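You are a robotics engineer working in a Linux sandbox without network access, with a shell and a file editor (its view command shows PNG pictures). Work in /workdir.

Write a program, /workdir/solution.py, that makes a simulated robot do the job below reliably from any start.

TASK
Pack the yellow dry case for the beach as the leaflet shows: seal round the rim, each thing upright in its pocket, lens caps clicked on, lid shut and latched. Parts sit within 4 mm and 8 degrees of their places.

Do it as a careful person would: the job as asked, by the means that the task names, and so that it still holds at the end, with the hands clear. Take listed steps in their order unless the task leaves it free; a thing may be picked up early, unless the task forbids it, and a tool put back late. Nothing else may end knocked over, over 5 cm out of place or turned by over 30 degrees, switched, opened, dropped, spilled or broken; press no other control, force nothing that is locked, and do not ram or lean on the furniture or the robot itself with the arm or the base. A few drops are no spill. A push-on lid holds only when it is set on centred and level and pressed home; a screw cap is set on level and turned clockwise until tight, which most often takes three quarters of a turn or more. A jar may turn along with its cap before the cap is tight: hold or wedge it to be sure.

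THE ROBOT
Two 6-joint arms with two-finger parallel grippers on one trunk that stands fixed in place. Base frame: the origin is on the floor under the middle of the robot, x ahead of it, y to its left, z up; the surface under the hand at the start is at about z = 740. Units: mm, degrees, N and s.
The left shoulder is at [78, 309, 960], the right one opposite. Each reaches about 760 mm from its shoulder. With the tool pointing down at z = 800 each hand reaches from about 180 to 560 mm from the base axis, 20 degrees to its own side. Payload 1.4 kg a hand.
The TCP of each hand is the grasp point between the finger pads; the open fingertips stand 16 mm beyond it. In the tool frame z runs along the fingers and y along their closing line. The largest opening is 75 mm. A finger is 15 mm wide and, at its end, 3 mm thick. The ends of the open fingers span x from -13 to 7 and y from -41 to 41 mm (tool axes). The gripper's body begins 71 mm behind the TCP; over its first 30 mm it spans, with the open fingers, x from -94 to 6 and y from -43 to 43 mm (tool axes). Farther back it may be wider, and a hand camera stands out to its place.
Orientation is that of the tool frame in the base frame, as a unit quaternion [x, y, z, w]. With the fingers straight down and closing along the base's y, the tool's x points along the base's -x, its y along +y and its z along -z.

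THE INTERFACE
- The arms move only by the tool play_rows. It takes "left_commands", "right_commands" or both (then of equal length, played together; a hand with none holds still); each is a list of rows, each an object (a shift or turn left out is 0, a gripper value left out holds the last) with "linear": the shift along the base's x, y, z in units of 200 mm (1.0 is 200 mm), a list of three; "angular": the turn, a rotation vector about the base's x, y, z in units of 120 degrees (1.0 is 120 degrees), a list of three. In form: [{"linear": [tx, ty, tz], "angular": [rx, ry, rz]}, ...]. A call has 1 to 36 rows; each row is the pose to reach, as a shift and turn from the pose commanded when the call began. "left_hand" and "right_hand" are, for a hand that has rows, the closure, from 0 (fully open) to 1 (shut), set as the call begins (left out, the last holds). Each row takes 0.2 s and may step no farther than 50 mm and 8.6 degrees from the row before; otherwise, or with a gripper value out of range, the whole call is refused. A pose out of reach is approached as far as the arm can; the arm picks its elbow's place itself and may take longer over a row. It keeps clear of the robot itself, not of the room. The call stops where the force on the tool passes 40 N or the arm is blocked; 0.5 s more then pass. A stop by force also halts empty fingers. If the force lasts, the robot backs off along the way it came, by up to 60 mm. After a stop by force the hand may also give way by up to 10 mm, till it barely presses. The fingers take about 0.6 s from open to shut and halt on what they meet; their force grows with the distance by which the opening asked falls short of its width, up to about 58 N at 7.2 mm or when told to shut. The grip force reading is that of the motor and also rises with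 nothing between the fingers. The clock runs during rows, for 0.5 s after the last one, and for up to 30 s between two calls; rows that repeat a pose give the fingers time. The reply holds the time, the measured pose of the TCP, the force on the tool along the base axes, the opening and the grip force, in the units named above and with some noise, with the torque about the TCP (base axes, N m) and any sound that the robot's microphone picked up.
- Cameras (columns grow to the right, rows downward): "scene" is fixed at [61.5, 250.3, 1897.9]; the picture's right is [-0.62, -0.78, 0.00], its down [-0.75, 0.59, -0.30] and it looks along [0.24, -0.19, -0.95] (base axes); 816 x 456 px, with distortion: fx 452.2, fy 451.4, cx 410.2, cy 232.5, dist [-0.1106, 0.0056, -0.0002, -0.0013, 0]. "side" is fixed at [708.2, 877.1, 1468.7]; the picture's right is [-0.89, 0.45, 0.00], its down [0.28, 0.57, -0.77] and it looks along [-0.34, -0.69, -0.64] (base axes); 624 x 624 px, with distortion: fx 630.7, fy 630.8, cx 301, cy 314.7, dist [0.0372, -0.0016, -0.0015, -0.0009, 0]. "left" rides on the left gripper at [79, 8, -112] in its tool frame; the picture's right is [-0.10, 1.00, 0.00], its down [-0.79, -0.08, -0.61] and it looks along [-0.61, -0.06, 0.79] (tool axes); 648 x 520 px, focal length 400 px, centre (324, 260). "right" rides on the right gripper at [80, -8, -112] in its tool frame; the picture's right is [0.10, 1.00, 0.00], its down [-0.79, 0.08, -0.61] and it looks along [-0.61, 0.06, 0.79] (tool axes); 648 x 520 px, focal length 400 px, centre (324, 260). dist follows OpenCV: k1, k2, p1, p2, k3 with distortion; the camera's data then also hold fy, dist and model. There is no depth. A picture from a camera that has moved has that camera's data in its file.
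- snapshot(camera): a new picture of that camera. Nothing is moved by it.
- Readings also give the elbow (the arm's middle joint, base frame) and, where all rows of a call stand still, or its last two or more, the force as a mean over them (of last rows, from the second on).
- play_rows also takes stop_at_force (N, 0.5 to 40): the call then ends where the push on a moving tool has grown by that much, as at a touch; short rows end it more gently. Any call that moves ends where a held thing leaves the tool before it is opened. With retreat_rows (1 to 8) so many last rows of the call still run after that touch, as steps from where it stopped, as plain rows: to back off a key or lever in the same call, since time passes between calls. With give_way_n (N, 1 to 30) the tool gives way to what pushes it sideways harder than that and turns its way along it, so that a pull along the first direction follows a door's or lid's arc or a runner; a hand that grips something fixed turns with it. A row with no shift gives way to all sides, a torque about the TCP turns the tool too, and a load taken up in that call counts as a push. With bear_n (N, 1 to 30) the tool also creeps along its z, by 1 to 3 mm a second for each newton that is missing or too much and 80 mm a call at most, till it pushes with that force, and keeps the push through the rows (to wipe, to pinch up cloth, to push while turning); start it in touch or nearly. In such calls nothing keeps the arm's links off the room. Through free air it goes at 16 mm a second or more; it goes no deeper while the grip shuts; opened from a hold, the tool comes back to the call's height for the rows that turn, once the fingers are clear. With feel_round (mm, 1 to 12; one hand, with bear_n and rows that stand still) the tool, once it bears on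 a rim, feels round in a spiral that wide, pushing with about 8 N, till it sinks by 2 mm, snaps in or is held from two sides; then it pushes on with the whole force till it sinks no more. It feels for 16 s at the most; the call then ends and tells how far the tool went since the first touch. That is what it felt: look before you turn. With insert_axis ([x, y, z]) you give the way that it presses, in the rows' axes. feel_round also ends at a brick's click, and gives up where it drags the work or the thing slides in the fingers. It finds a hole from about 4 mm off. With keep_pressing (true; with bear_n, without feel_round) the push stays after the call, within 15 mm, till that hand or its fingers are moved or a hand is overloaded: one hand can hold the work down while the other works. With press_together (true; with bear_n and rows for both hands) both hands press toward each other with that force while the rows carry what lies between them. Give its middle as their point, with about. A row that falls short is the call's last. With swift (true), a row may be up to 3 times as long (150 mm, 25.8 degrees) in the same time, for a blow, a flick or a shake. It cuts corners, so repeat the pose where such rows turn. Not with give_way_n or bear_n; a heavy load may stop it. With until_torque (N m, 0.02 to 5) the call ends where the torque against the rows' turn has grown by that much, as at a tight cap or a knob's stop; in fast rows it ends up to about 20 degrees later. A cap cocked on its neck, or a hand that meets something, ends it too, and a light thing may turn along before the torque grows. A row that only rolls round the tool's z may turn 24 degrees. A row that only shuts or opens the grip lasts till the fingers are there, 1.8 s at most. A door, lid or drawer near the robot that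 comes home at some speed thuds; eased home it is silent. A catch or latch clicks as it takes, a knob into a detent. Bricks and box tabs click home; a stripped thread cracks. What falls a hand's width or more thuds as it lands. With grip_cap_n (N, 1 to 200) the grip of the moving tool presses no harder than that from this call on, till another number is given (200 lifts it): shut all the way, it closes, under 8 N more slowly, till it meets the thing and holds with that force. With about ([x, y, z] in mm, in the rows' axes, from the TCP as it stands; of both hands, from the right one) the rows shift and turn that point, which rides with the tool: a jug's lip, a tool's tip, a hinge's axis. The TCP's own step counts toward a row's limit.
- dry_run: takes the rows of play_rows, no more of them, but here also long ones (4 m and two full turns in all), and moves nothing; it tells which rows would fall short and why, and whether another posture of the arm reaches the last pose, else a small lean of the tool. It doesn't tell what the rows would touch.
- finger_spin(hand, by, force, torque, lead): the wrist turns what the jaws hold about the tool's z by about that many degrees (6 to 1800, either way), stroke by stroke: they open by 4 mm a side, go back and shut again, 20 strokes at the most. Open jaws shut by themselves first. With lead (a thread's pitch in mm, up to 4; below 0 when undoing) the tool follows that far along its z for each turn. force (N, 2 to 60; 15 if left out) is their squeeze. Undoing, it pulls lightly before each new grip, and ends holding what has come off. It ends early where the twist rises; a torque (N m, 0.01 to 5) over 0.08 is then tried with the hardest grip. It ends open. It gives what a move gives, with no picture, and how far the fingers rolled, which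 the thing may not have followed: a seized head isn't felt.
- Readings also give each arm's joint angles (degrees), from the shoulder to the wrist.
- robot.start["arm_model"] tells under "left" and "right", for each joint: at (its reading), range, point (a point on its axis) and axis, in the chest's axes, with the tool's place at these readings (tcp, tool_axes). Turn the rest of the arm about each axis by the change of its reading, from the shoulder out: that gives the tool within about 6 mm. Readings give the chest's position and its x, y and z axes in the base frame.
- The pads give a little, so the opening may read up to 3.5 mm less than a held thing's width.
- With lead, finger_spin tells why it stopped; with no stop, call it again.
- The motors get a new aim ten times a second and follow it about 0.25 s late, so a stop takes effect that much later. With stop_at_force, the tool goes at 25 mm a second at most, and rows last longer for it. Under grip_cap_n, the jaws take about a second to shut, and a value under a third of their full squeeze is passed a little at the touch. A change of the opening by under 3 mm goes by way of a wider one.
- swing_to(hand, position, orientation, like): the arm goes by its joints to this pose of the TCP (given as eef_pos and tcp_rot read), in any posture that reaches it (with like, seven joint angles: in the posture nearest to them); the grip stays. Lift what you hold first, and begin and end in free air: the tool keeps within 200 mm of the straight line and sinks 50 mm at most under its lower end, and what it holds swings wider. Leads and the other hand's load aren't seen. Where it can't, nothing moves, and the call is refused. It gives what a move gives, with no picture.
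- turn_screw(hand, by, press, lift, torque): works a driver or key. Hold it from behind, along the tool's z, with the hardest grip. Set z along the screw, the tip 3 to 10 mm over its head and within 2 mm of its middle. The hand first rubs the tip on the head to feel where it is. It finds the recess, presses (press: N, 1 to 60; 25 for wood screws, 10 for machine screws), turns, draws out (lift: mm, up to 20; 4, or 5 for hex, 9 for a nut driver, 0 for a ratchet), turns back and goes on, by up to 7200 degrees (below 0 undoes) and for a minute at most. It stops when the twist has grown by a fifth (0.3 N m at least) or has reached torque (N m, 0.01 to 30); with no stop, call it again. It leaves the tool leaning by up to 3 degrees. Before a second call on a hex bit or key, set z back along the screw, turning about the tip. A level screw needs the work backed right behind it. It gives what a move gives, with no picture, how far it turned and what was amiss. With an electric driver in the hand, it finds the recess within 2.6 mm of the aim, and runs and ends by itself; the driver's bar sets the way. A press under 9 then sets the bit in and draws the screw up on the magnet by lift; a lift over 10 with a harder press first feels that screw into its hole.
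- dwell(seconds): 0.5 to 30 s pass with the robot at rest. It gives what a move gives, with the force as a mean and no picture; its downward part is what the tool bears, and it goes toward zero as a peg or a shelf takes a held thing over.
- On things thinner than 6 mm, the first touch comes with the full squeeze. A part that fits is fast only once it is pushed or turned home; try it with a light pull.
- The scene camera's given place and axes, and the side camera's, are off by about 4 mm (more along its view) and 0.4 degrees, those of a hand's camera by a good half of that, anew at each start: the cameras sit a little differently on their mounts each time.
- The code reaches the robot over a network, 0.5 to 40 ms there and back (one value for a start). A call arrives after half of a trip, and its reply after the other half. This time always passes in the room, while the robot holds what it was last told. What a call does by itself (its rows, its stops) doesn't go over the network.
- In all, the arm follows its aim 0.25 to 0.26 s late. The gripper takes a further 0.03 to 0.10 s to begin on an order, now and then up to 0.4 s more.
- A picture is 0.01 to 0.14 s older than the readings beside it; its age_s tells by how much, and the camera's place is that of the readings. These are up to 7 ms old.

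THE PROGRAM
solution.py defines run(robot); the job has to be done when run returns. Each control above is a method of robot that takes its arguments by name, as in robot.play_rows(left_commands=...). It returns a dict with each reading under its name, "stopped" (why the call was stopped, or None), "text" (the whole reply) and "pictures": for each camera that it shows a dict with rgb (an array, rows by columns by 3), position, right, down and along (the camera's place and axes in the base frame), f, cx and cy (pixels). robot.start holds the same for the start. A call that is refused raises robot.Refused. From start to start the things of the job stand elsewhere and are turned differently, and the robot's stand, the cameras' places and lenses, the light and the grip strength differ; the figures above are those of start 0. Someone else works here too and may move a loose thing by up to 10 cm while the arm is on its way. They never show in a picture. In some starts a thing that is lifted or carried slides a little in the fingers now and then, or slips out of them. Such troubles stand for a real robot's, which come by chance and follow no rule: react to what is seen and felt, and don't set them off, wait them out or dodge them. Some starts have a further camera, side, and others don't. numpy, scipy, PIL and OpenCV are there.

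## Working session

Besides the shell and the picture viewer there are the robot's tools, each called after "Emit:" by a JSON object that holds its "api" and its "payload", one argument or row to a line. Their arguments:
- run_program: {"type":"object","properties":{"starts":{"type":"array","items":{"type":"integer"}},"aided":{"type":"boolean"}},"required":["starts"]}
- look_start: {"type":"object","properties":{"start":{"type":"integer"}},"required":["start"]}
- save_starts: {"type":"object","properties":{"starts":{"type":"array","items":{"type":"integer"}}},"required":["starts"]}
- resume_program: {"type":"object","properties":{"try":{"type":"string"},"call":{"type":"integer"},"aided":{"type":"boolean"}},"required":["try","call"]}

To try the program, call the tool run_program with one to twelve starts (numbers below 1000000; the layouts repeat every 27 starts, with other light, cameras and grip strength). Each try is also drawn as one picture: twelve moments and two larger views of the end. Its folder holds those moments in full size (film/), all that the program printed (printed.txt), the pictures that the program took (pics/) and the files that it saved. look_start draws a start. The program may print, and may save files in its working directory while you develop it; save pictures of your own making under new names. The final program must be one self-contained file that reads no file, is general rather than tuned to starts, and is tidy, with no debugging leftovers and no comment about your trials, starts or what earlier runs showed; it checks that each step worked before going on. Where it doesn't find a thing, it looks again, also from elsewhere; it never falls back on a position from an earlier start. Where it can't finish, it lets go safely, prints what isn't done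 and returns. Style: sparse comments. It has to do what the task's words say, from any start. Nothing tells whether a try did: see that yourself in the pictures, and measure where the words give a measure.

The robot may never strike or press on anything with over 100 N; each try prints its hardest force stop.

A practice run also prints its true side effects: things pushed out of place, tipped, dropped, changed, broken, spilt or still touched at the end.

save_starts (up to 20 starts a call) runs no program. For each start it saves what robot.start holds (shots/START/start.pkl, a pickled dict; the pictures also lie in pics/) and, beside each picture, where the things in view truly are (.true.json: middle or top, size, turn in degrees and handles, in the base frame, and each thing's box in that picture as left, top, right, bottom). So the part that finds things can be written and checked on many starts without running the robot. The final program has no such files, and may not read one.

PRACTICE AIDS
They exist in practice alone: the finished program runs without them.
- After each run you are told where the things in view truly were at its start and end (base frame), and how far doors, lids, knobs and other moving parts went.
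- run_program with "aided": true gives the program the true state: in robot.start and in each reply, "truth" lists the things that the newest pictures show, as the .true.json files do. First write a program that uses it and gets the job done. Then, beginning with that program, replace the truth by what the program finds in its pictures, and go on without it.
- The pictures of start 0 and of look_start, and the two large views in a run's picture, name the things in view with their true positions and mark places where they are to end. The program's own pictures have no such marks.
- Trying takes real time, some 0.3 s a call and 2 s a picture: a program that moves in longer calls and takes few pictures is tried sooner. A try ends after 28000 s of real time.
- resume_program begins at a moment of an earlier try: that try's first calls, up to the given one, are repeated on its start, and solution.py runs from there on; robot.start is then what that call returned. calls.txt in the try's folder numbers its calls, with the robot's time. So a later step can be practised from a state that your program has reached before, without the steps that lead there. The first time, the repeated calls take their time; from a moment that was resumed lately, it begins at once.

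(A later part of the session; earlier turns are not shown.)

```bash
cd /workdir && sed -n 268,392p src/f_world.py
```

```text
    def make_way(self, arm, T):
        """Turns the other arm away if it is near where this one is to work."""
        other = self.other(arm)
        if arm.room(T, 75, other.solids(other.pose), enough=80.0)[0] < 80:
            self.park(other, PARK_TURNS[-1])

    def view_scene(self, rank=0):
        """A picture from above, with the arms where they hide least (or second least, and so on)."""
        x, y = np.mgrid[200:720:25, -450:700:25].reshape(2, -1)
        eye = np.array(self.robot.start["pictures"]["scene"]["position"])
        for arm in self.arms:
            def cover(turn):
                bodies = [solid_planes(s) for s in arm.solids(arm.park_pose(turn))]
                return hidden(np.c_[x, y, TABLE_Z + 0 * x], eye, bodies).sum()
            self.park(arm, sorted(PARK_TURNS, key=cover)[rank % 3])
        picture = self.robot.snapshot(camera="scene")["pictures"]["scene"]
        return View(picture, self.scene_error @ camera_pose(picture))

    def find_furniture(self):
        sightings = []
        for attempt in range(3):
            view, screens = self.view_scene(-attempt), self.screens()
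            sightings += [(fit, view, screens) for fit in case_fits(view, screens)]
            self.leaflet = leaflet_pose(view, screens) if self.leaflet is None else self.leaflet
            if self.leaflet is not None and any(fit.quality > 0.55 for fit, _, _ in sightings):
                break
        if not sightings:
            raise Setback("the case is not to be seen")
        fit, self.scene, screens = max(sightings, key=lambda s: s[0].quality)
        self.case = fit.T
        self.front_x = table_front(self.scene, screens + self.case_solids())

    def screens_near(self, thing, radius, arm):
        but = [thing] + [rider for rider in self.riders(thing) if rider.name == "phone"]
        screens = [s for s in self.screens(arm, but) if s.distance(thing.centre) < radius + 330]
        return screens if self.sunk(thing) > 4 else [s for s in screens if s.distance(thing.foot) > 4]

    def fit_thing(self, view, thing, T, screens, spread, pivot):
        """Edge fit by the thing's colours; where shade or clutter spoil that, by any edges, which counts for less."""
        ground = self.ground(Thing(thing.name, T))
        fit = Fit([shape_source(view, thing.shape, screens, ground=ground)], T, spread, pivot)
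        if fit.quality > 0.6:
            return fit
        plain = Fit([shape_source(view, thing.shape, screens, ground=None)], T, spread, pivot)
        plain.quality -= 0.15
        return max(fit, plain, key=lambda f: f.quality)

    def match(self, view, thing, radius, screens):
        """Merit and pose of the best match for the thing: as it was or, given a radius, upright on the table."""
        shape, sunk = thing.shape, self.sunk(thing) > 4
        grain = max(shape.size.max() / 90, norm(thing.centre - view.eye) / 170)
        bedded = self.bedded(thing.name, thing.T)
        if radius:
            found = search(view, shape, thing.foot[:2], radius, turns_for(shape, grain), grain, screens)
            found = [f for f in found if f[0] > 0.42 and self.is_vacant(thing, f[1])]
        else:
            was = Thing(thing.name, thing.T if bedded is None else bedded)
            foot, ground = was.foot, self.ground(was)
            found = search(view, shape, foot[:2], 10, [shift(*-foot) @ was.T], grain, screens, foot[2], ground)
            found = [f for f in found[:2] if f[0] > 0.42]
            if not any(score > 0.6 for score, _ in found):
                found.append((0.55, was.T))

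        def refined(T):
            tilts = (0.3, 0.3) if radius or bedded is not None else (5, 0.3) if sunk else (3, 3)
            spin = 0 if shape.is_round and abs(T[2, 2]) > 0.9 else 250 / shape.size.max()
            level = shift(*Thing(thing.name, T).foot) @ rot(2, yaw_of(T))
            return self.fit_thing(view, thing, T, screens, (2, 2, 1.2, *tilts, spin), level)

        fits = [(score + fit.quality, fit) for score, T in found[:3] for fit in [refined(T)]]
        merit, fit = max(fits, key=lambda f: f[0], default=(0, None))
        NOTE("spot", name=thing.name, radius=radius, merit=round(merit, 2), fit=fit)
        return (merit, fit.T) if fit and fit.quality > 0.45 else (0, None)

    def spot(self, view, thing, radius=0, arm=None, least=1.22):
        """The thing's pose in this view; None if it is not there, or if what is there may as well be another."""
        screens = self.screens_near(thing, radius, arm)
        merit, T = self.match(view, thing, radius, screens)
        if merit > least and radius and thing.name in LOOK_ALIKES:
            rivals = [Thing(name, T) for name in LOOK_ALIKES if name != thing.name]
            least = max(self.match(view, rival, 0, screens)[0] for rival in rivals) + 0.1
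        return T if merit > least and not self.is_twin(thing, T) else None

    def twins(self, thing):
        others = [t for t in self.loose + self.packed() if t.is_sure and t is not thing]
        return [t.solids()[0] for t in others if t.name == thing.name]

    def is_twin(self, thing, T):
        """Whether the pose shares its room with another thing of the same kind."""
        core = 0.6 * thing.balls(T)[:, :3] + 0.4 * Thing(thing.name, T).centre
        return any(np.mean(twin.distance(core) < 1) > 0.15 for twin in self.twins(thing))

    def shows_through(self, view, thing):
        """How plainly the view shows those edges of the case that a bulky thing would hide."""
        if thing.shape.size.min() < 15:
            return 0
        E = case_edges(apply(inv(self.case), view.eye), self.filled)
        points, others = apply(self.case, E[:, :3]), [s for t in self.packed() for s in t.solids()]
        E = E[view.sees(points, others) & hidden(points, view.eye, [solid_planes(s, -0.5) for s in thing.solids()])]
        return Fit([(view, np.eye(4), lambda *_: E)], self.case, (0.3, 0.3, 0.1, 0, 0, 0)).quality

    def slot_of(self, thing):
        """The thing's pose in the stand's frame if it stands in a slot of its kind, or else None."""
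        lies = inv(self.find("stand").T) @ thing.T
        for name, x, y in STAND_SLOTS:
            if name == thing.name and norm(lies[:2, 3] - (x, y)) < 25 and lean_of(lies) < 25 and self.sunk(thing) > 4:
                return flat(x, y, yaw_of(lies) - wrap(yaw_of(lies), 180), STAND_FLOOR_Z)
        return None

    def overlean(self, thing, poses):
        """How far pads at these poses lean the thing outward beyond its slot's play, which wedges it in the stand."""
        slot = self.slot_of(thing)
        if slot is None:
            return 0
        outward = self.find("stand").T[:3, 1] * slot[1, 3]
        lean = -np.arcsin(poses[..., 2, 1] * np.sign(poses[..., :3, 1] @ outward)) / RAD
        return np.maximum(lean - SLOT_PLAY[thing.name], 0)

    def spot_in_slot(self, view, thing, slot, arm):
        """Seen edge-on, a thing in the stand is placed by the stand; its own edges only tell how it leans."""
        stand = self.find("stand")
        source = shape_source(view, BARE_STAND, self.screens(arm, [stand]))
        level, spread = flat(*stand.T[:2, 3], yaw_of(stand.T)), np.array([3, 3, 1.5, 0.4, 0.4, 1.5])
        starts = [Fit([source], level, spread * wide).T for wide in (1, (4, 4, 3, 1, 1, 2))]
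        fit = max((Fit([source], T, spread) for T in starts), key=lambda f: f.quality)
```

```bash
cd /workdir && cat src/h_pack.py
```

```text
# ---------------------------------------------------------------- taking and setting down

# Offsets, along and across the pads, at which a thing is tried on its pocket.
PROBES = [(-0.6, 0), (-3, 0), (2, 0), (-1, 1.6), (-1, -1.6), (-6, 0), (5, 0)]


def colours_at(view, points, screens=()):
    """The colours at those of the points that the view shows."""
    return View.sample(view.image, view.project(points))[view.sees(points, screens)]


def close_on(hold, T, dip=0):
    """Brings the open fingers round the thing, which is at T, and grips it."""
    arm, grip = hold.arm, T @ hold.reach
    if not arm.creep(gap(arm.pose, grip), 7):
        arm.settle(grip, 0.8, 2)
    NOTE("at grip", miss=gap(arm.pose, grip))
    if norm(gap(arm.pose, grip)[:3]) > 5:
        raise Setback("the fingers met something at the %s" % hold.thing.name)
    if dip:
        arm.creep((0, 0, -dip), 1.5)
    slid = gap(inv(hold.reach), inv(arm.pose) @ T) * (1, 0, 1, 0, 1, 0)
    arm.grip(0, 5)
    hold.grasp = hold.first_grasp = inv(nudged(inv(hold.reach if hold.is_askew else hold.grasp), slid))
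    NOTE("gripped", width=arm.opening, slid=slid, force=arm.state[arm.hand + "_grip_force"])
    check_grip(hold)


def find_again(world, thing):
    """Looks for the stand if the thing was in it, and for the thing itself unless the stand has been moved."""
    was, stand = thing.T, world.find("stand")
    if thing in world.riders(stand):
        world.seek(stand)
    if norm(gap(was, thing.T)) < 8:
        world.seek(thing, [was])


def straighten(world, hold, grip):
    """Sets a gripped thing so straight that its slot lets it go, drawing the stand a little nearer if need be."""
    arm, stand = hold.arm, world.find("stand")
    pivot = shift(*(grip @ inv(hold.grasp))[:3, 3] + (0, 0, 6)) @ rot(2, yaw_of(stand.T))
    turn = world.overlean(hold.thing, grip) * np.sign(world.slot_of(hold.thing)[1, 3])
    inward = (arm.base - grip)[:2, 3] / norm((arm.base - grip)[:2, 3])
    for part, distance in itertools.product((1, 0.8, 0.6, 0.4), range(0, world.stand_leeway + 1, 2)):
        drawn = shift(*inward * distance)
        T = drawn @ pivot @ rot(0, part * turn) @ inv(pivot) @ grip
        if arm.slack(shift(z=12) @ T) > 1.5 and world.is_vacant(stand, drawn @ stand.T):
            NOTE("straighten", turn=round(turn, 1), part=part, distance=distance)
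            arm.creep(gap(grip, T), 1.5)
            world.put(stand, drawn @ stand.T)
            world.stand_leeway -= distance
            return T
    return grip


def take(world, hold):
    """Looks at the thing from above its grasp, grips it and lifts it clear."""
    arm, thing = hold.arm, hold.thing
    planned, slot = thing.T, world.slot_of(thing)
    thing.failed_grips.append(planned @ hold.reach)
    wide = min(hold.opening + 25, 75)
    hover = arm.retreat(planned @ hold.reach, world.solids(arm), hold.opening)
    if arm.room(hover, wide, world.solids(arm))[0] < 8:
        wide = hold.opening
    arm.travel(hover, world.solids(arm), wide)
    view = arm.look()
    if world.stands_free(thing):
        T = world.spot(view, thing, 0, arm)
        T = world.spot(view, thing, 40, arm) if T is None else T
    else:
        T = world.spot(view, thing, 0, arm, 1.05) if slot is None else world.spot_in_slot(view, thing, slot, arm)
    if T is None:
        raise Missing("the %s is not where it was" % thing.name)
    world.check_others(view, arm, thing)
    turn = yaw_of(inv(T) @ planned)
    world.put(thing, T @ rot(2, turn - wrap(turn, thing.shape.turn or 1)))
    grip, others = thing.T @ hold.reach, world.solids(arm, [thing])
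    above = nudged(grip, gap(planned @ hold.reach, hover) * 0.75)
    room = arm.room(np.array([above, grip]), hold.opening, others).min()
    if norm(gap(planned, thing.T)) > 25 or room < -2.5 or arm.slack(grip) < 1.2:
        NOTE("elsewhere", d=gap(planned, thing.T), room=round(room, 1), slack=round(float(arm.slack(grip)), 1))
        raise Setback("the %s needs another grasp" % thing.name)
    arm.move(above, 8, hold.opening)
    arm.settle(above, 4, 1)
    close_on(hold, thing.T, 4 * (thing.centre[2] - thing.foot[2] < 3))
    thing.failed_grips.pop()
    if thing.name == "phone":
        world.find("stand").shape = BARE_STAND
    if world.overlean(thing, grip) > 0.5:
        grip = straighten(world, hold, grip)
    lifted = shift(z=world.sunk(thing) + 6) @ grip
    arm.move(lifted, 4, hold=0)
    check_grip(hold)
    arm.move(arm.retreat(lifted, others, hold.width, hold.load, 35), 10)
    check_grip(hold)
    fit_held(world, hold, arm.look())


def take_behind_lid(world, hold):
    """Takes the thing while the other hand holds the lid up, and waits aside while the lid is laid back."""
    arm, helper, lid = hold.arm, world.other(hold.arm), Flap(world)
    poses = lid.grab(helper, *hold.lid_plan)
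    try:
        if not lid.follow(helper, poses):
            raise Setback("the lid does not come up")
        take(world, hold)
    finally:
        with suppress(Setback):
            if hold.is_held:
                aside = fk(arm.base, (0, -15, 95, 80, 0, ik(arm.base, arm.pose)[5]))
                arm.travel(aside, world.solids(arm, [hold.thing]), load=hold.load, pace=30)
            else:
                back_off(world, arm, hold.opening)
                world.park(arm)
        lid.follow(helper, poses[::-1])
        lid.release(helper)
        lid.angle = LID_OPEN
        world.park(helper)


def check_grip(hold):
    if not hold.is_held:
        raise Setback("the %s is not in the fingers" % hold.thing.name)


def fit_held(world, hold, view):
    """Finds how the thing sits between the pads: from the last three pictures or, if it has slid, from this one."""
    thing, pads, first = hold.thing, shift(z=10), inv(hold.first_grasp)
    is_seal = thing.name == "seal"
    near, far = (1.7, 0.45, 1.5, 0.6, 1.3, 0.4), (4, 0.4, 4, 0.6, 8, 0.4)
    if is_seal:
        near, far = (1.5, 0.2, 1, 1, 1, 0.5), (4, 0.3, 3, 6, 6, 1)
    screens = world.screens(hold.arm, [thing])
    source = shape_source(view, thing.shape, screens, view.T @ inv(view.mount), GREY if is_seal else None)
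    hold.views = hold.views[-2:] * (not is_seal) + [source]
    fit = Fit(hold.views, first, near, pads)
    kept, slid = Fit([source], fit.T, np.multiply(near, 0.1), pads), Fit([source], first, far, pads)
    NOTE("held", name=thing.name, kept=round(kept.quality, 2), slid=round(slid.quality, 2), d=fit.step @ fit.basis, wide=(slid.step @ slid.basis)[::2], fit=fit)
    is_likely = slid.quality > 0.72 and (hold.was_pushed or gap(first, slid.T)[2] > 5.5)
    if slid.count > 0.7 * kept.count and slid.quality > max(kept.quality + (0.08 if is_likely else 0.25), 0.6):
        NOTE("SLID", name=thing.name, counts=(slid.count, kept.count), fit=slid)
        fit, hold.views, hold.first_grasp = slid, [source], inv(slid.T)
    hold.grasp = inv(fit.T)


def look_in_case(world, hold):
    """One picture that shows both the held thing and the case; gives the case's pose."""
    arm, thing = hold.arm, hold.thing
    view = arm.look()
    fit_held(world, hold, view)
    fit = world.fit_case(view, Thing(thing.name, hold.pose).solids(), [thing])
    return world.correct(arm, copy(view), fit) if fit else world.case


def aligned(hold, goal):
    """The tool pose that puts the thing at the goal; a round one keeps the turn it has."""
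    if hold.thing.shape.is_round:
        goal = goal @ rot(2, yaw_of(inv(goal) @ hold.pose))
    return goal @ hold.grasp


def back_off(world, arm, opening):
    arm.relax()
    arm.grip(opening, 4)
    arm.move(arm.retreat(arm.pose, world.solids(arm), arm.asked + 3), 7)


def let_go(world, hold, spare=4.0):
    hold.thing.T, hold.first_grasp = hold.pose, None
    back_off(world, hold.arm, max(hold.width, hold.arm.opening) + spare)


def is_upended(view, name, T, screens):
    """Whether the marks show that the thing is the other way up than T has it; None if neither end is in view."""
    a, b = TOP_MARKS[name]
    x, y = np.mgrid[-a:a:0.4, -b:b:0.4]
    for side, z in ((1, SHAPES[name].height), (-1, 0)):
        patch = apply(T, np.dstack([x, y, z + 0 * x]))
        ray = apply(inv(T), view.eye) - (0, 0, z)
        if side * ray[2] > 0.35 * norm(ray) and view.sees(patch.reshape(-1, 3), screens).all():
            image = cv2.GaussianBlur(View.sample(view.image, view.project(patch)).sum(2), (0, 0), 1)
            marks = [cv2.morphologyEx(image, op, np.ones((11, 11))) for op in (cv2.MORPH_TOPHAT, cv2.MORPH_BLACKHAT)]
            NOTE("ends", name=name, side=side, marks=round(float(np.max(marks) / np.median(image)), 2))
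            return (np.max(marks) > 0.22 * np.median(image)) == (side < 0)
    return None


def pass_on(world, hold, onward):
    """Holds the thing out; the other hand looks at it and takes it over, unless it proves to be upside down."""
    giver, taker, thing = hold.arm, onward.arm, hold.thing
    world.park(taker)
    giver.travel(onward.meeting @ hold.grasp, world.solids(giver, [thing]), load=hold.load, pace=30)
    check_grip(hold)
    fit_held(world, hold, giver.look())
    held = Thing(thing.name, hold.pose)
    solids = world.fixtures([thing]) + giver.solids(giver.pose, hold.width)
    taker.travel(held.T @ onward.grasp @ shift(z=-HOVER), solids + held.solids(), onward.opening, pace=30)
    check_grip(hold)
    view = taker.look()
    source = shape_source(view, thing.shape, solids[1:], ground=None)
    fit = Fit([source], held.T, (3.5, 3.5, 5, 0.7, 0.7, 0.7), shift(*held.centre))
    NOTE("meet", name=thing.name, d=fit.step @ fit.basis, fit=fit)
    seen = fit.T if fit.quality > 0.5 else held.T
    if thing.may_be_upended and thing.name in TOP_MARKS:
        upended = is_upended(view, thing.name, seen, solids[1:])
        thing.may_be_upended = upended is None
        if upended:
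            hold.grasp = hold.first_grasp = shift(z=thing.shape.height) @ rot(0, 180) @ hold.grasp
            hold.views = []
            taker.travel(taker.park_pose(), solids + held.solids())
            return False
    taker.move(seen @ onward.grasp @ shift(z=-0.75 * HOVER), 8)
    close_on(onward, seen)
    hold.first_grasp = None
    giver.grip(hold.width + 8, 5)
    giver.move(giver.pose @ shift(z=-HOVER), 7)
    check_grip(onward)
    solids = world.fixtures([thing]) + taker.solids(taker.pose, onward.width)
    giver.travel(giver.park_pose(), solids + held.solids())
    check_grip(onward)
    fit_held(world, onward, taker.look())
    return True


def set_down(world, hold):
    """Leaves the thing in a safe place. With no way there it lets go as low as it can, and gives False."""
    arm, thing = hold.arm, hold.thing
    solids = world.solids(arm, [thing])
    for rest in plan_rests(world, hold):
        rise = world.sunk(Thing(thing.name, rest)) + 5
        above = shift(z=rise) @ rest @ hold.grasp
        with suppress(Setback):
            arm.travel(arm.retreat(above, solids, hold.width, hold.load, 25), solids, load=hold.load, pace=30)
            arm.move(above, 8)
            arm.settle(above, 0.5, 2)
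            arm.sway((0, 0, -rise - 4), 0.6, 14)
            check_grip(hold)
            let_go(world, hold, 10)
            thing.T = rest
            return True
        if not hold.is_held:
            return False
    poses = np.array([shift(z=-d) @ arm.pose for d in range(0, 500, 3)])
    room = arm.room(poses, hold.width, solids, hold.load)
    arm.move(poses[np.argmax((room < 2) | (arm.slack(poses) < 2))], 6)
    let_go(world, hold, 10)
    return False


def bring_over(world, hold, mouth):
    """Carries the thing to a little above the mouth, a pose in the case's frame."""
    arm = hold.arm
    world.make_way(arm, world.case @ mouth @ hold.grasp)
    solids = world.solids(arm, [hold.thing])

    def merit(rise):
        T = shift(z=rise) @ world.case @ mouth @ hold.grasp
        room = arm.room(T, hold.width, solids, hold.load)[0]
        return min(room, 16) + 10 * min(arm.slack(T), 3)

    rise = max(range(8, 50, 4), key=merit)
    arm.travel(shift(z=rise) @ world.case @ mouth @ hold.grasp, solids, load=hold.load, pace=30)
    check_grip(hold)
    seen = look_in_case(world, hold) @ mouth
    arm.settle(aligned(hold, shift(z=rise) @ seen), 2, 1)
    arm.settle(aligned(hold, shift(z=6) @ seen), 1, 1)


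def press_home(arm, step, clicks, most, count=11):
    """Presses step by step until a click is heard or the command leads the arm by that much."""
    for _ in range(count):
        if arm.clicks > clicks or norm(gap(arm.read, arm.command)[:3]) > most or arm.creep(step, 2):
            break
        NOTE("press", lead=gap(arm.read, arm.command))
    return arm.clicks > clicks


def try_mouth(hold, mouth, offset, feels):
    """Lowers the thing into the mouth, or feels round for it; lifts it again and gives False if it sticks."""
    arm, depth = hold.arm, DEPTHS[hold.thing.name]

    def sunk():
        check_grip(hold)
        return -(inv(mouth) @ hold.pose)[2, 3]

    aside = apply(rot(2, yaw_of(arm.pose @ rot(2, -90))), (*offset[::-1], 0))[:2] - hold.drift
    arm.settle(shift(*aside, 3) @ aligned(hold, mouth), 0.4, 3)
    NOTE("over", off=log6(inv(mouth) @ hold.pose), lead=gap(arm.read, arm.command))
    above, clicks, hold.was_pushed = arm.command, arm.clicks, True
    check_grip(hold)
    if feels:
        arm.play([arm.command] * 3, bear_n=3, feel_round=4, insert_axis=[0, 0, -1])
        arm.command = arm.read
    else:
        arm.sway((0, 0, -9.5), 1.2, 24)
        # Friction in the joints draws the hand aside as it sinks, and by much the same each time.
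        hold.drift = np.clip(0.7 * (gap(mouth, hold.pose)[:2] - aside), -3, 3)
    NOTE("down", feels=feels, off=log6(inv(mouth) @ hold.pose), lead=gap(arm.read, arm.command))
    if "cap" in hold.thing.name:
        if sunk() > 1.5 and press_home(arm, (0, 0, -4), clicks, 14):
            return True
    elif sunk() > 3:
        if feels:
            arm.settle(shift(*np.clip(gap(mouth, hold.pose)[:2], -2.5, 2.5), -sunk()) @ aligned(hold, mouth), 1, 1)
        if sunk() < depth - 4:
            arm.sway((0, 0, -6), 0.8, 10)
        if sunk() > 7:
            arm.sway((0, 0, sunk() - depth - 3), 0.6, 12)
            NOTE("home", off=log6(inv(mouth) @ hold.pose), lead=gap(arm.read, arm.command))
            if sunk() > depth - 4:
                return True
    arm.play(arm.line(shift(z=3) @ above, 3))
    arm.command = arm.read if feels else arm.command
    arm.sync()
    return False


def insert(world, hold):
    """Lines the thing up over its pocket, or a cap over its lens, and puts it home."""
    arm = hold.arm
    place = inv(world.case) @ hold.goal @ shift(z=DEPTHS[hold.thing.name])
    for k, offset in enumerate(PROBES):
        if k:
            arm.creep((0, 0, 6), 4, hold=0)
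            hold.views = []
        bring_over(world, hold, place)
        mouth = look_in_case(world, hold) @ place
        if any(try_mouth(hold, mouth, offset, feels) for feels in (False, False, True)):
            let_go(world, hold)
            return
    raise Setback("the %s does not go in" % hold.thing.name)


def lay_seal(world, hold):
    """Starts the seal over the rim, its far side first, as deep as the inner finger allows, and lets it slide down."""
    arm = hold.arm
    place = inv(world.case) @ hold.goal @ shift(z=DEPTHS["seal"])
    bring_over(world, hold, place)
    for height in (4, 2.5):
        mouth = look_in_case(world, hold) @ place
        arm.settle(aligned(hold, shift(z=height) @ mouth), 0.25)
        NOTE("over", off=log6(inv(mouth) @ hold.pose), lead=gap(arm.read, arm.command))
    arm.sway((0, 0, -8), 0.8, 30, 0.3)
    for _ in range(3):
        NOTE("down", off=log6(inv(mouth) @ hold.pose), lead=gap(arm.read, arm.command))
        miss = gap(arm.pose, aligned(hold, mouth))
        if miss[2] < 3 and hold.is_held:
            arm.sway(miss * (1, 1, 0, 0, 0, 1), 2, 24, 0.6)
    let_go(world, hold, 10)


def seat_seal(world, seal):
    """Takes the seal by the tab at its higher end and works that end down."""
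    lies = inv(world.case) @ seal.T
    place = flat(0, 0, yaw_of(lies) - wrap(yaw_of(lies), 180), LEDGE_Z)
    solids = world.fixtures([seal]) + Thing("seal", world.case @ place).solids()[:4]
    end, yaw, tilt = np.mgrid[-150:151:300, 0:181:180, -30:46:5].reshape(3, -1)
    grasps = np.array([shift(x) @ rot(2, turn) @ tipped(0, 0, 4, lean) for x, turn, lean in zip(end, yaw, tilt)])
    costs = np.array([pose_costs(arm, world.case @ place @ grasps, 29, solids, 20) for arm in world.arms])
    costs += (tilt / 32) ** 2 - end * lies[2, 0]
    which, k = np.unravel_index(costs.argmin(), costs.shape)
    if not np.isfinite(costs.min()):
        raise Setback("no hand gets at the seal's tabs")
    arm, grasp = world.arms[which], grasps[k]
    NOTE("plan", name="tab", hand=arm.hand, end=end[k], tilt=tilt[k], lies=log6(inv(place) @ lies))
    world.park(world.other(arm))
    arm.travel(arm.retreat(seal.T @ grasp, world.solids(arm), 29), world.solids(arm), 29)
    view = arm.look()
    fit = world.fit_case(view)
    case = world.correct(arm, view, fit) if fit else world.case
    arm.move(case @ lies @ grasp, 7)
    arm.settle(case @ lies @ grasp, 0.8, 2)
    arm.grip(13, 5)
    home = case @ place @ grasp
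    high = gap(home, arm.pose)[2]
    arm.settle(shift(z=high) @ home, 0.4, 2)
    arm.sway((0, 0, -high - 4), 2, 35, 0.5)
    NOTE("down", off=gap(home, arm.pose), lead=gap(arm.read, arm.command))
    back_off(world, arm, 29)


def is_seated(world, arm, thing, place):
    """Looks whether the thing sits right down in its place, a pose in the case's frame, and notes where it is."""
    is_seal, views, seen, votes = thing.name == "seal", [], [], 0
    play, allowed = ((0.5, 0.5, 0.1, 0.1, 0.1, 0.2), 3) if is_seal else ((1, 0.8, 0.6, 4, 2, 0.7), 5)
    thing.T = world.case @ place
    for attempt in range(2 if is_seal else 4):
        if is_seal:
            view, case = world.view_case(apply(place, (0, 0, 15)), arm)
        else:
            view = world.look_at(thing.centre, 250, [thing], views, arm)[1] if attempt else arm.look()
            fit = world.fit_case(view, doubt=1.5)
            case = fit.T if fit else world.case
        views.append(view)
        # A pocket's rim could pass for the foot of a thing that stands on the foam.
        rim = [Solid(case, (-LIP[0], -LIP[1], 0), (*LIP, FOAM_Z + 3))] * (not is_seal)
        source = shape_source(view, thing.shape, world.screens(arm, [thing]) + rim, ground=FOAM if is_seal else None)
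        fits = [Fit([source], case @ shift(z=rise) @ place, spread) for rise, spread in (
            (0, play), (6, (1, 1, 5, 2, 2, 0.7)), (16, (2, 2, 5, 2, 2, 1)))]
        best = max(fits, key=lambda f: f.quality + (0.12 if is_seal else 0.3) * (f is fits[0]))
        high = (thing.balls(inv(case) @ best.T) - thing.balls(place))[:, 2].max()
        NOTE("inspect", name=thing.name, qs=np.array([100 * f.quality for f in fits]), high=round(high, 1), fit=best)
        if best.quality > 0.45:
            votes += int(high < allowed) - int(high > 10)
            if votes > 0:
                return True
            seen.append((best.quality, world.case @ inv(case) @ best.T))
    thing.T = max(seen, key=lambda s: s[0], default=(0, thing.T))[1]
    return False


def plans_with_lid(world, gives):
    """Runs of holds in which one hand takes the thing while the other keeps the lid upright."""
    thing, lid = gives[0].thing, Flap(world)
    for helper in world.arms:
        cost, yaw, angles, tilts = lid.plan(helper, LID_UPRIGHT)
        if np.isfinite(cost):
            solids = world.fixtures([thing], lid=False) + lid_solids(world.case @ lid_frame(LID_UPRIGHT + 5))
            solids += helper.solids(lid.tool(LID_UPRIGHT, yaw, tilts[-1]), lid.width)
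            chain = plan_holds(world, gives, [world.other(helper)], solids)
            if chain:
                chain[0].lid_plan = yaw, angles, tilts
                chain[-1].cost += LID_COST
                yield chain


def choose_holds(world, things, place):
    """The cheapest run of holds that brings one of the things to the place; or None."""
    options = [plan_gives(world, thing, place) for thing in things]
    chains = [plan_holds(world, gives, world.arms, world.fixtures([gives[0].thing])) for gives in options]
    chains = [chain for chain in chains if chain]
    for gives in options:
        if not any(chain[-1].cost < LID_COST + 3 for chain in chains):
            chains += plans_with_lid(world, gives)
    return min(chains, key=lambda chain: chain[-1].cost, default=None)


def orient_phone(world, phone, was):
    """Its long edges look alike; they are told by the face that is up and by its heading, which toppling keeps."""
    arm, view = world.look_at(phone.centre, 250, [phone])
    face = apply(phone.T, np.array(list(itertools.product(range(-45, 46, 5), [0], range(18, 49, 5)))))
    colours = colours_at(view, face, world.above_shelves(world.screens(arm, [phone])))
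    NOTE("face", colour=100 * np.median(colours, 0), count=len(colours), up=phone.T[2, :3])
    if len(colours) and (np.mean(colours[:, 1] > 1.2 * colours[:, 0]) > 0.5) != (phone.T[2, 1] > 0):
        phone.T = phone.T @ rot(2, 180)
    if phone.T[:3, 0] @ was[:3, 0] < 0:
        phone.T = phone.T @ shift(z=phone.shape.height) @ rot(1, 180)


def recover(world, holds):
    """Frees the hands after a setback, and finds the thing again if it has got away."""
    thing, is_lost = holds[0].thing, any(hold.first_grasp is not None for hold in holds)
    hints = [thing.T] + [hold.goal for hold in holds if hold.goal is not None]
    for hold in sorted(holds[-2:], key=lambda h: h.is_held):
        if hold.is_held:
            with suppress(Setback):
                world.park(world.other(hold.arm))
            hold.arm.move(shift(z=30) @ hold.arm.pose, 5)
            is_lost = not set_down(world, hold)
        if hold.first_grasp is not None:
            thing.T = hold.pose
            thing.T = shift(z=min(world.surface(thing.centre)[0] - thing.foot[2], 0)) @ thing.T
        back_off(world, hold.arm, hold.opening)
    NOTE("ck", world=world)
    if is_lost:
        was = thing.T
        world.seek(thing, hints)
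        if thing.name == "phone" and lean_of(thing.T) > 40:
            orient_phone(world, thing, was)


def carry(world, holds, place):
    """Passes the held thing from hand to hand until one can put it in; the holds are added to the list."""
    for _ in range(7):
        if holds[-1].is_askew:
            raise Setback("the %s sits askew in the fingers" % place[0])
        if holds[-1].goal is not None:
            return (lay_seal if place[0] == "seal" else insert)(world, holds[-1])
        chain = plan_passes(world, holds[-1:], plan_gives(world, holds[0].thing, place))
        if not chain:
            break
        holds.append(chain[1])
        if not pass_on(world, *chain[:2]):
            holds.pop()
    raise Setback("the %s cannot change hands" % place[0])


def pack(world, place):
    """Brings one thing to its place and sees that it sits there; one that lies loose in the case goes first."""
    doubts = 0
    for _ in range(12):
        things = [thing for thing in world.loose if thing.name == place[0]]
        things = [thing for thing in things if world.surface(thing.centre)[1] == FOAM] or things
        chain = choose_holds(world, things, place)
        if not chain:
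            doubts += 1
            if doubts > 2:
                raise Setback("no hand can bring the %s to its place" % place[0])
            NOTE("SETBACK", why="no plan")
            find_again(world, things[0])
            continue
        thing, holds = chain[0].thing, chain[:1]
        world.scene, thing.origin = world.view_scene(), thing.centre[:2]
        NOTE("plan", name=thing.name, hand=chain[0].arm.hand, cost=round(chain[-1].cost, 1), passes=len(chain) - 1, tilt=round(180 - lean_of(chain[0].grasp)))
        try:
            world.make_way(holds[0].arm, thing.T @ holds[0].reach)
            (take_behind_lid if holds[0].lid_plan else take)(world, holds[0])
            carry(world, holds, place)
        except Missing:
            find_again(world, thing)
            continue
        except Setback:
            recover(world, holds)
            continue
        arm, seat = holds[-1].arm, flat(*place[1:3], yaw_of(inv(world.case) @ holds[-1].goal), place[3])
        is_home = is_seated(world, arm, thing, seat)
        for _ in range(3 * (thing.name == "seal")):
            if not is_home:
                seat_seal(world, thing)
                is_home = is_seated(world, arm, thing, seat)
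        if is_home:
            world.loose.remove(thing)
            world.filled.append(place)
            NOTE("ck", world=world)
            return
    raise Setback("the %s does not stay in its place" % place[0])
```

```bash
cd /workdir && cat src/b_shapes.py && cat fl2.py fe.py fe.sh fv.py
```

```text
# ---------------------------------------------------------------- the things

# Colours are red, green and blue as fractions of the table's grey.
GREY, FOAM, BLACK = (1, 1, 1), (0.62, 0.63, 0.65), (0.17, 0.16, 0.15)
YELLOW, TEAL, BLUE = (1.38, 0.9, 0.14), (0.19, 0.58, 0.6), (0.44, 0.78, 1.1)
WHITE, WOOD, PAPER = (1.6, 1.57, 1.5), (1.0, 0.75, 0.5), (1.38, 1.36, 1.22)
SILVER, GLEAM, CHARCOAL = (0.7, 0.64, 0.6), (1.3, 1.2, 1.1), (0.24, 0.22, 0.2)
POCKET_DARK, POCKET_FLOOR = (0.25, 0.27, 0.3), (0.45, 0.65, 0.78)


def block(a, b, z0, z1, r=0.0, at=(0, 0)):
    """Corner points of a box with half sides a and b, its edges rounded by r."""
    fan = np.array([d for d in itertools.product((0, 1), repeat=3) if any(d)]
                   + list(itertools.permutations((0, 0.414, 1)))) if r else np.ones((1, 3))
    corner = np.array([a, b, (z1 - z0) / 2]) - r + r * fan / norm(fan, axis=1)[:, None]
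    return np.vstack([corner * s for s in itertools.product((-1, 1), repeat=3)]) + [*at, (z0 + z1) / 2]


def rings(*profile, at=(0, 0)):
    a = np.arange(60) * 6 * RAD
    return np.vstack([np.c_[at[0] + r * np.cos(a), at[1] + r * np.sin(a), z + 0 * a] for r, z in profile])


UP, FRONT, BACK = (0, 0, 1), (0, -1, 0), (0, 1, 0)


class Shape:
    """Convex parts (points, colour, the side they are seen from) in painting order.

    The turn is the one after which it looks the same; the sheen is how much paler its body looks when it lies.
    """

    def __init__(self, size, parts, turn=180, is_pale=False, sheen=0.0):
        self.size = np.array(size, float)
        self.parts = [(p[0], np.array(p[1], float), p[2] if len(p) > 2 else None) for p in parts]
        self.turn, self.is_pale, self.sheen = turn, is_pale, sheen
        self.is_round, self.is_large = turn == 0, size[0] > 150
        self.height = self.size[2]
        self.rests = [self.resting(rot(*turn)) for turn in ((0, 0), (0, 90), (0, -90), (0, 180), (1, 90), (1, -90))]

    def resting(self, turn):
        """Its pose when it is turned so, with its middle over the origin."""
        return shift(z=abs(turn[2, :3]) @ self.size / 2) @ turn @ shift(z=-self.height / 2)

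    def lit(self, up):
        """Its parts in light that comes from the given direction."""
        (body, colour, _), gain = self.parts[0], self.sheen * (1 - up[2] ** 2)
        if self.is_round or gain < 0.1:
            return [(body, colour + gain, None)] + self.parts[1:]
        side = np.sign(up) * (abs(up) == abs(up[:2]).max()) * (1, 1, 0)
        face = body[body @ side > (body @ side).max() - 0.7]
        return [self.parts[0], (face, colour + gain, side)] + self.parts[1:]

    def tumbles(self, step):
        """Its poses when it is tipped over by multiples of the step, without those that look alike."""
        angles = range(0, 1 if self.is_large else 360 if self.turn == 360 else 181, step)
        return [self.resting(rot(axis, angle)) for axis in (0, 1) for angle in angles
                if not axis or (angle % 180 and not self.is_round)]


def cap_shape(r, colour):
    return Shape((2 * r, 2 * r, 13), [
        (rings((r - 0.2, 0), (r - 0.2, 11.4), (r - 1.6, 13)), BLACK),
        (rings((r - 4.9, 13)), colour, UP), (rings((r - 7.3, 13)), BLACK, UP)], 0)


def battery_shape():
    body, colour = block(9, 17.8, 0, 52, 2), (0.4, 0.66, 0.9)
    top = body[body[:, 2] > 51.1]
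    bands = [(np.vstack([block(0, 17.4, 41.5, 50, at=(9 * s, 0)), top[top[:, 0] * s > 0]]), colour, (s, 0, 0))
             for s in (-1, 1)]
    return Shape((18, 36, 52), [(body, (0.42, 0.42, 0.43)), *bands, (top, colour, UP)], sheen=0.33)


SEAL_BARS = ([(3, 88.5, (x, 0)) for x in (-132.9, 132.9)] + [(131.5, 3, (0, y)) for y in (-89.8, 89.8)]
             + [(11.5, 8.5, (x, 0)) for x in (-145, 145)])

BARE_STAND = Shape((160, 90, 18), [(block(80.8, 45.2, 1, 18, 1.2), WOOD), *[
    (block(a, b, 18, 18, at=at), (0.45, 0.32, 0.2))
    for a, b, at in ((67.2, 5.6, (0, 25.2)), (12.7, 1.9, (-40.4, -25.2)), (12.7, 1.9, (40.4, -25.2)))]], 360)

SHAPES = {
    "seal": Shape((314, 186, 12), [(block(a, b, 0.2, 11.8, 1, at), TEAL) for a, b, at in SEAL_BARS]),
    "wide lens": Shape((55, 55, 54), [
        (rings((27.2, 0), (27.7, 1), (27.7, 7.2)), CHARCOAL), (rings((27.7, 7.2), (27.7, 26.6)), SILVER),
        (rings((27.7, 26.6), (27.7, 41.2)), CHARCOAL), (rings((27.7, 41.2), (27.7, 43), (23.7, 46.5)), GLEAM),
        (rings((23.7, 46.5), (20.3, 53.2)), SILVER), (rings((20.3, 53.2)), (0.3, 0.28, 0.26), UP)], 0, True),
    "macro lens": Shape((47, 47, 62), [(rings((23.1, 0), (23.6, 1), (23.6, 53.7), (21, 55)), CHARCOAL),
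                                       (rings((18.9, 55), (18.9, 61.3)), CHARCOAL)], 0),
    "large cap": cap_shape(27.5, WHITE),
    "small cap": cap_shape(23.5, BLUE),
    "power bank": Shape((94, 21, 58), [(block(46.8, 10.35, 0.2, 57.6, 3.6), (1.2, 0.55, 0.27))]),
    "phone": Shape((132, 9, 66), [(block(65.8, 4.45, 0.1, 65.7, 2.7), (0.4, 0.58, 0.63)),
                                  (block(63, 0, 2.5, 63.2, at=(0, -4.6)), (0.22, 0.17, 0.12), FRONT)], 360),
    "battery": battery_shape(),
    "canister": Shape((24, 24, 46), [(rings((11.5, 0), (12, 0.6), (12, 45.2), (11.5, 45.8)), (1.0, 0.95, 0.88)),
                                     (rings((11.7, 45.6)), WHITE, UP)], 0, True, 0.45),
    "card reader": Shape((13, 26, 46), [(block(6.45, 12.85, 0.1, 45.9, 3), (0.92, 0.31, 0.32))]),
    "card": Shape((24, 2.2, 32), [(block(11.8, 1.1, 0, 32.2, 0.5), (0.3, 0.38, 0.66)),
                                  (block(9.8, 0, 2.2, 8, at=(0, 1)), (0.8, 0.65, 0.45), BACK),
                                  (block(10, 0, 9, 30, at=(0, -1)), (0.9, 0.85, 0.8), FRONT)], 360),
    "stand": Shape((160, 90, 18), [
        BARE_STAND.parts[0], (block(65, 4, 18, 69, at=(0, 25)), (0.28, 0.28, 0.25)),
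        (block(65, 4, 69, 71, at=(0, 25)), (0.4, 0.58, 0.63))], 360),
}

LOOK_ALIKES = ("wide lens", "macro lens", "large cap", "small cap")

# Half sides of the patch that has marks on the top of these things and none underneath.
TOP_MARKS = {"power bank": (15, 5), "canister": (7.2, 7.2), "card reader": (3.4, 8)}

LIP, LIP_OUTER, BODY = (125, 82), (129, 86), (137, 94)
LIP_Z, FOAM_Z, LEDGE_Z, FLOOR_Z = 51.2, 36.0, 35.8, 12.0
HINGE, LID_TOP, LID_OPEN, LID_UPRIGHT = (0, 101, 48), 90, 122, 72
LATCH_X, LATCH_Y, LATCH_Z, LATCH_OPEN = 68, -100.5, 22, 65
STAND_FLOOR_Z, CAP_DEPTH = 6, 7
STAND_SLOTS = [("phone", 0, 25), ("card", -40, -25), ("card", 40, -25)]
SLOT_PLAY = {"phone": 10, "card": 7}

# In the leaflet's order: what goes where in the case, and the height of its foot.
PLACES = [("seal", 0, 0, LEDGE_Z), ("wide lens", -84, 39, FLOOR_Z), ("macro lens", -84, -41, FLOOR_Z),
          ("large cap", -84, 39, FLOOR_Z + 47), ("small cap", -84, -41, FLOOR_Z + 55),
          ("power bank", 16, 11, FLOOR_Z), ("phone", 38, 55, FLOOR_Z),
          ("battery", -27, -44, FLOOR_Z), ("battery", 2, -44, FLOOR_Z), ("battery", 31, -44, FLOOR_Z),
          ("canister", 98, 11, FLOOR_Z), ("card reader", 62, -44, FLOOR_Z),
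          ("card", 98, -24, 23.0), ("card", 98, -56, 23.0)]
POCKETS = [place for place in PLACES[1:] if "cap" not in place[0]]
DEPTHS = {name: CAP_DEPTH if "cap" in name else 2 if name == "seal" else FOAM_Z - z for name, _, _, z in PLACES}


def lid_frame(angle):
    return shift(*HINGE) @ rot(0, -angle) @ inv(shift(*HINGE))


def latch_frame(side, angle):
    return shift(side * LATCH_X, LATCH_Y, LATCH_Z) @ rot(0, angle)


LID = Shape((270, 184, 9), [
    (block(22, 9.5, 48, 56, at=(0, -101)), YELLOW),
    *[(block(15, 4, 48, 54, at=(side * LATCH_X, -96)), YELLOW) for side in (-1, 1)],
    *[(block(a - 0.5, b - 0.5, 48, 57, at=at), YELLOW) for a, b, at in SEAL_BARS[:4]]])
CASE = Shape((274, 188, LIP_Z), [
    *[(apply(lid_frame(LID_OPEN), points), YELLOW) for points, _, _ in LID.parts],
    *[(apply(latch_frame(side, LATCH_OPEN), block(15, 2, 0, 54, at=(0, -5))), BLACK) for side in (-1, 1)],
    (block(*BODY, 6, LEDGE_Z), YELLOW), (block(*LIP_OUTER, LEDGE_Z, LIP_Z), YELLOW),
    (block(LIP[0] - 2, LIP[1] - 2, 44, 44), (0.48, 0.5, 0.54))], 360)
LEAFLET_LEAN = rot(0, -30)
LEAFLET_PRINT = [(-72, 285, 128, 8), (-152, 112, 20, 16), (-51, 128, 47, 29), (42, 128, 38, 31), (143, 128, 40, 31),
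                 *[(x, z, a, b) for x in (-152, -51, 51, 152) for z, a, b in ((45, 40, 28), (203, 20, 16))]]
LEAFLET = Shape((424, 150, 0), [
    (apply(LEAFLET_LEAN, block(212, 0, 0, 298)), PAPER),
    *[(apply(LEAFLET_LEAN, block(a, 0, z - b, z + b, at=(x, 0))), (0.68, 0.63, 0.54))
      for x, z, a, b in LEAFLET_PRINT]], 360)
from fl import *
import os
part=int(sys.argv[1]);os.makedirs('/tmp/fe',exist_ok=True)
for k,(run,D,e,a,b,r) in enumerate(events()):
    if k%2!=part or run<'025': continue
    try: w,t,arm,v,tr=setup(D,e,a,b)
    except Exception as x: print(run,b,'skip',repr(x)[:50]);continue
    _,v2=w.look_at();del w.look_at;w.robot=None
    for x in w.arms: x.robot=None
    st2={k:x for k,x in w.state.items() if k not in('pictures','truth')};w.state.update(state_at(D,a));w.state.pop('pictures',None);v.slopes={}
    pickle.dump((run,b,w,t,arm,tr,r,v,v2,st2),open(f'/tmp/fe/{t.name.replace(" ","-")}_{run}_{b}.pkl','wb'))
from fl import *
part=int(sys.argv[1]);N={}
lib.NOTE=lambda tag,**k: N.update({tag:k})
for f in sorted(sum((glob.glob(f'/tmp/fe/{p}*.pkl') for p in sys.argv[2:]),[]))[part::2]:
    run,b,w,t,arm,tr,r,v,v2,st2=pickle.load(open(f,'rb'));N.clear()
    for x in w.loose: x.shape=SHAPES[x.name] if x.name!='stand' else x.shape
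    def la(*a,**k): w.state.update(st2);return arm,v2
    w.look_at=la;near=any(norm(p[:2]-t.centre[:2])<r*1.2 for p,_,_ in tr)
    out=w.spot_fallen(v,t,r,arm,[]);T=out[1] if isinstance(out,tuple) else out
    k=N.get('fallen');m=max(k['merits']) if k else 0;e=min([norm(k['at']-p) for p,_,_ in tr]+[999]) if k else 999
    cl=0
    if T is not None: e=error(t,T,tr)[0];t.T=T;cl=w.match(v,t,0,w.screens_near(t,0,arm))[0]
    print(f.split('/')[-1][:-4],'near' if near else 'far',round(m),round(e),round(error(t,T,tr)[1]) if T is not None else '-',round(100*cl),"thru",[round(100*w.shows_through(u,t)) for u in (v,v2)] if T is not None else 0,flush=True)
#!/bin/bash
o=$1; shift; export OMP_NUM_THREADS=1
python3 - 0 "$@" < fe.py > /tmp/e0.txt 2>&1 & python3 - 1 "$@" < fe.py > /tmp/e1.txt 2>&1; wait; sort /tmp/e0.txt /tmp/e1.txt > /tmp/$o.txt
from fl import *
ims=[]
for p in sys.argv[1:]:
    f=glob.glob(f'/tmp/fe/*{p.replace("_","_start",1)}.pkl')[0]
    run,b,w,t,arm,tr,r,v,v2,st2=pickle.load(open(f,'rb'))
    for x in w.loose: x.shape=SHAPES[x.name] if x.name!='stand' else x.shape
    def la(*a,**k): w.state.update(st2);return arm,v2
    w.look_at=la;m,T=w.spot_fallen(v,t,r,arm,[]);print(p,m,Thing(t.name,inv(w.case)@T).centre,T[2,:3])
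    ims.append(np.vstack([drawfit(Fit([shape_source(u,t.shape,[],ground=None)],T,[.3]*6),size=300,pad=30) for u in (v,v2)]))
cv2.imwrite('/tmp/a.png',np.hstack(ims)[:,:,::-1])
```

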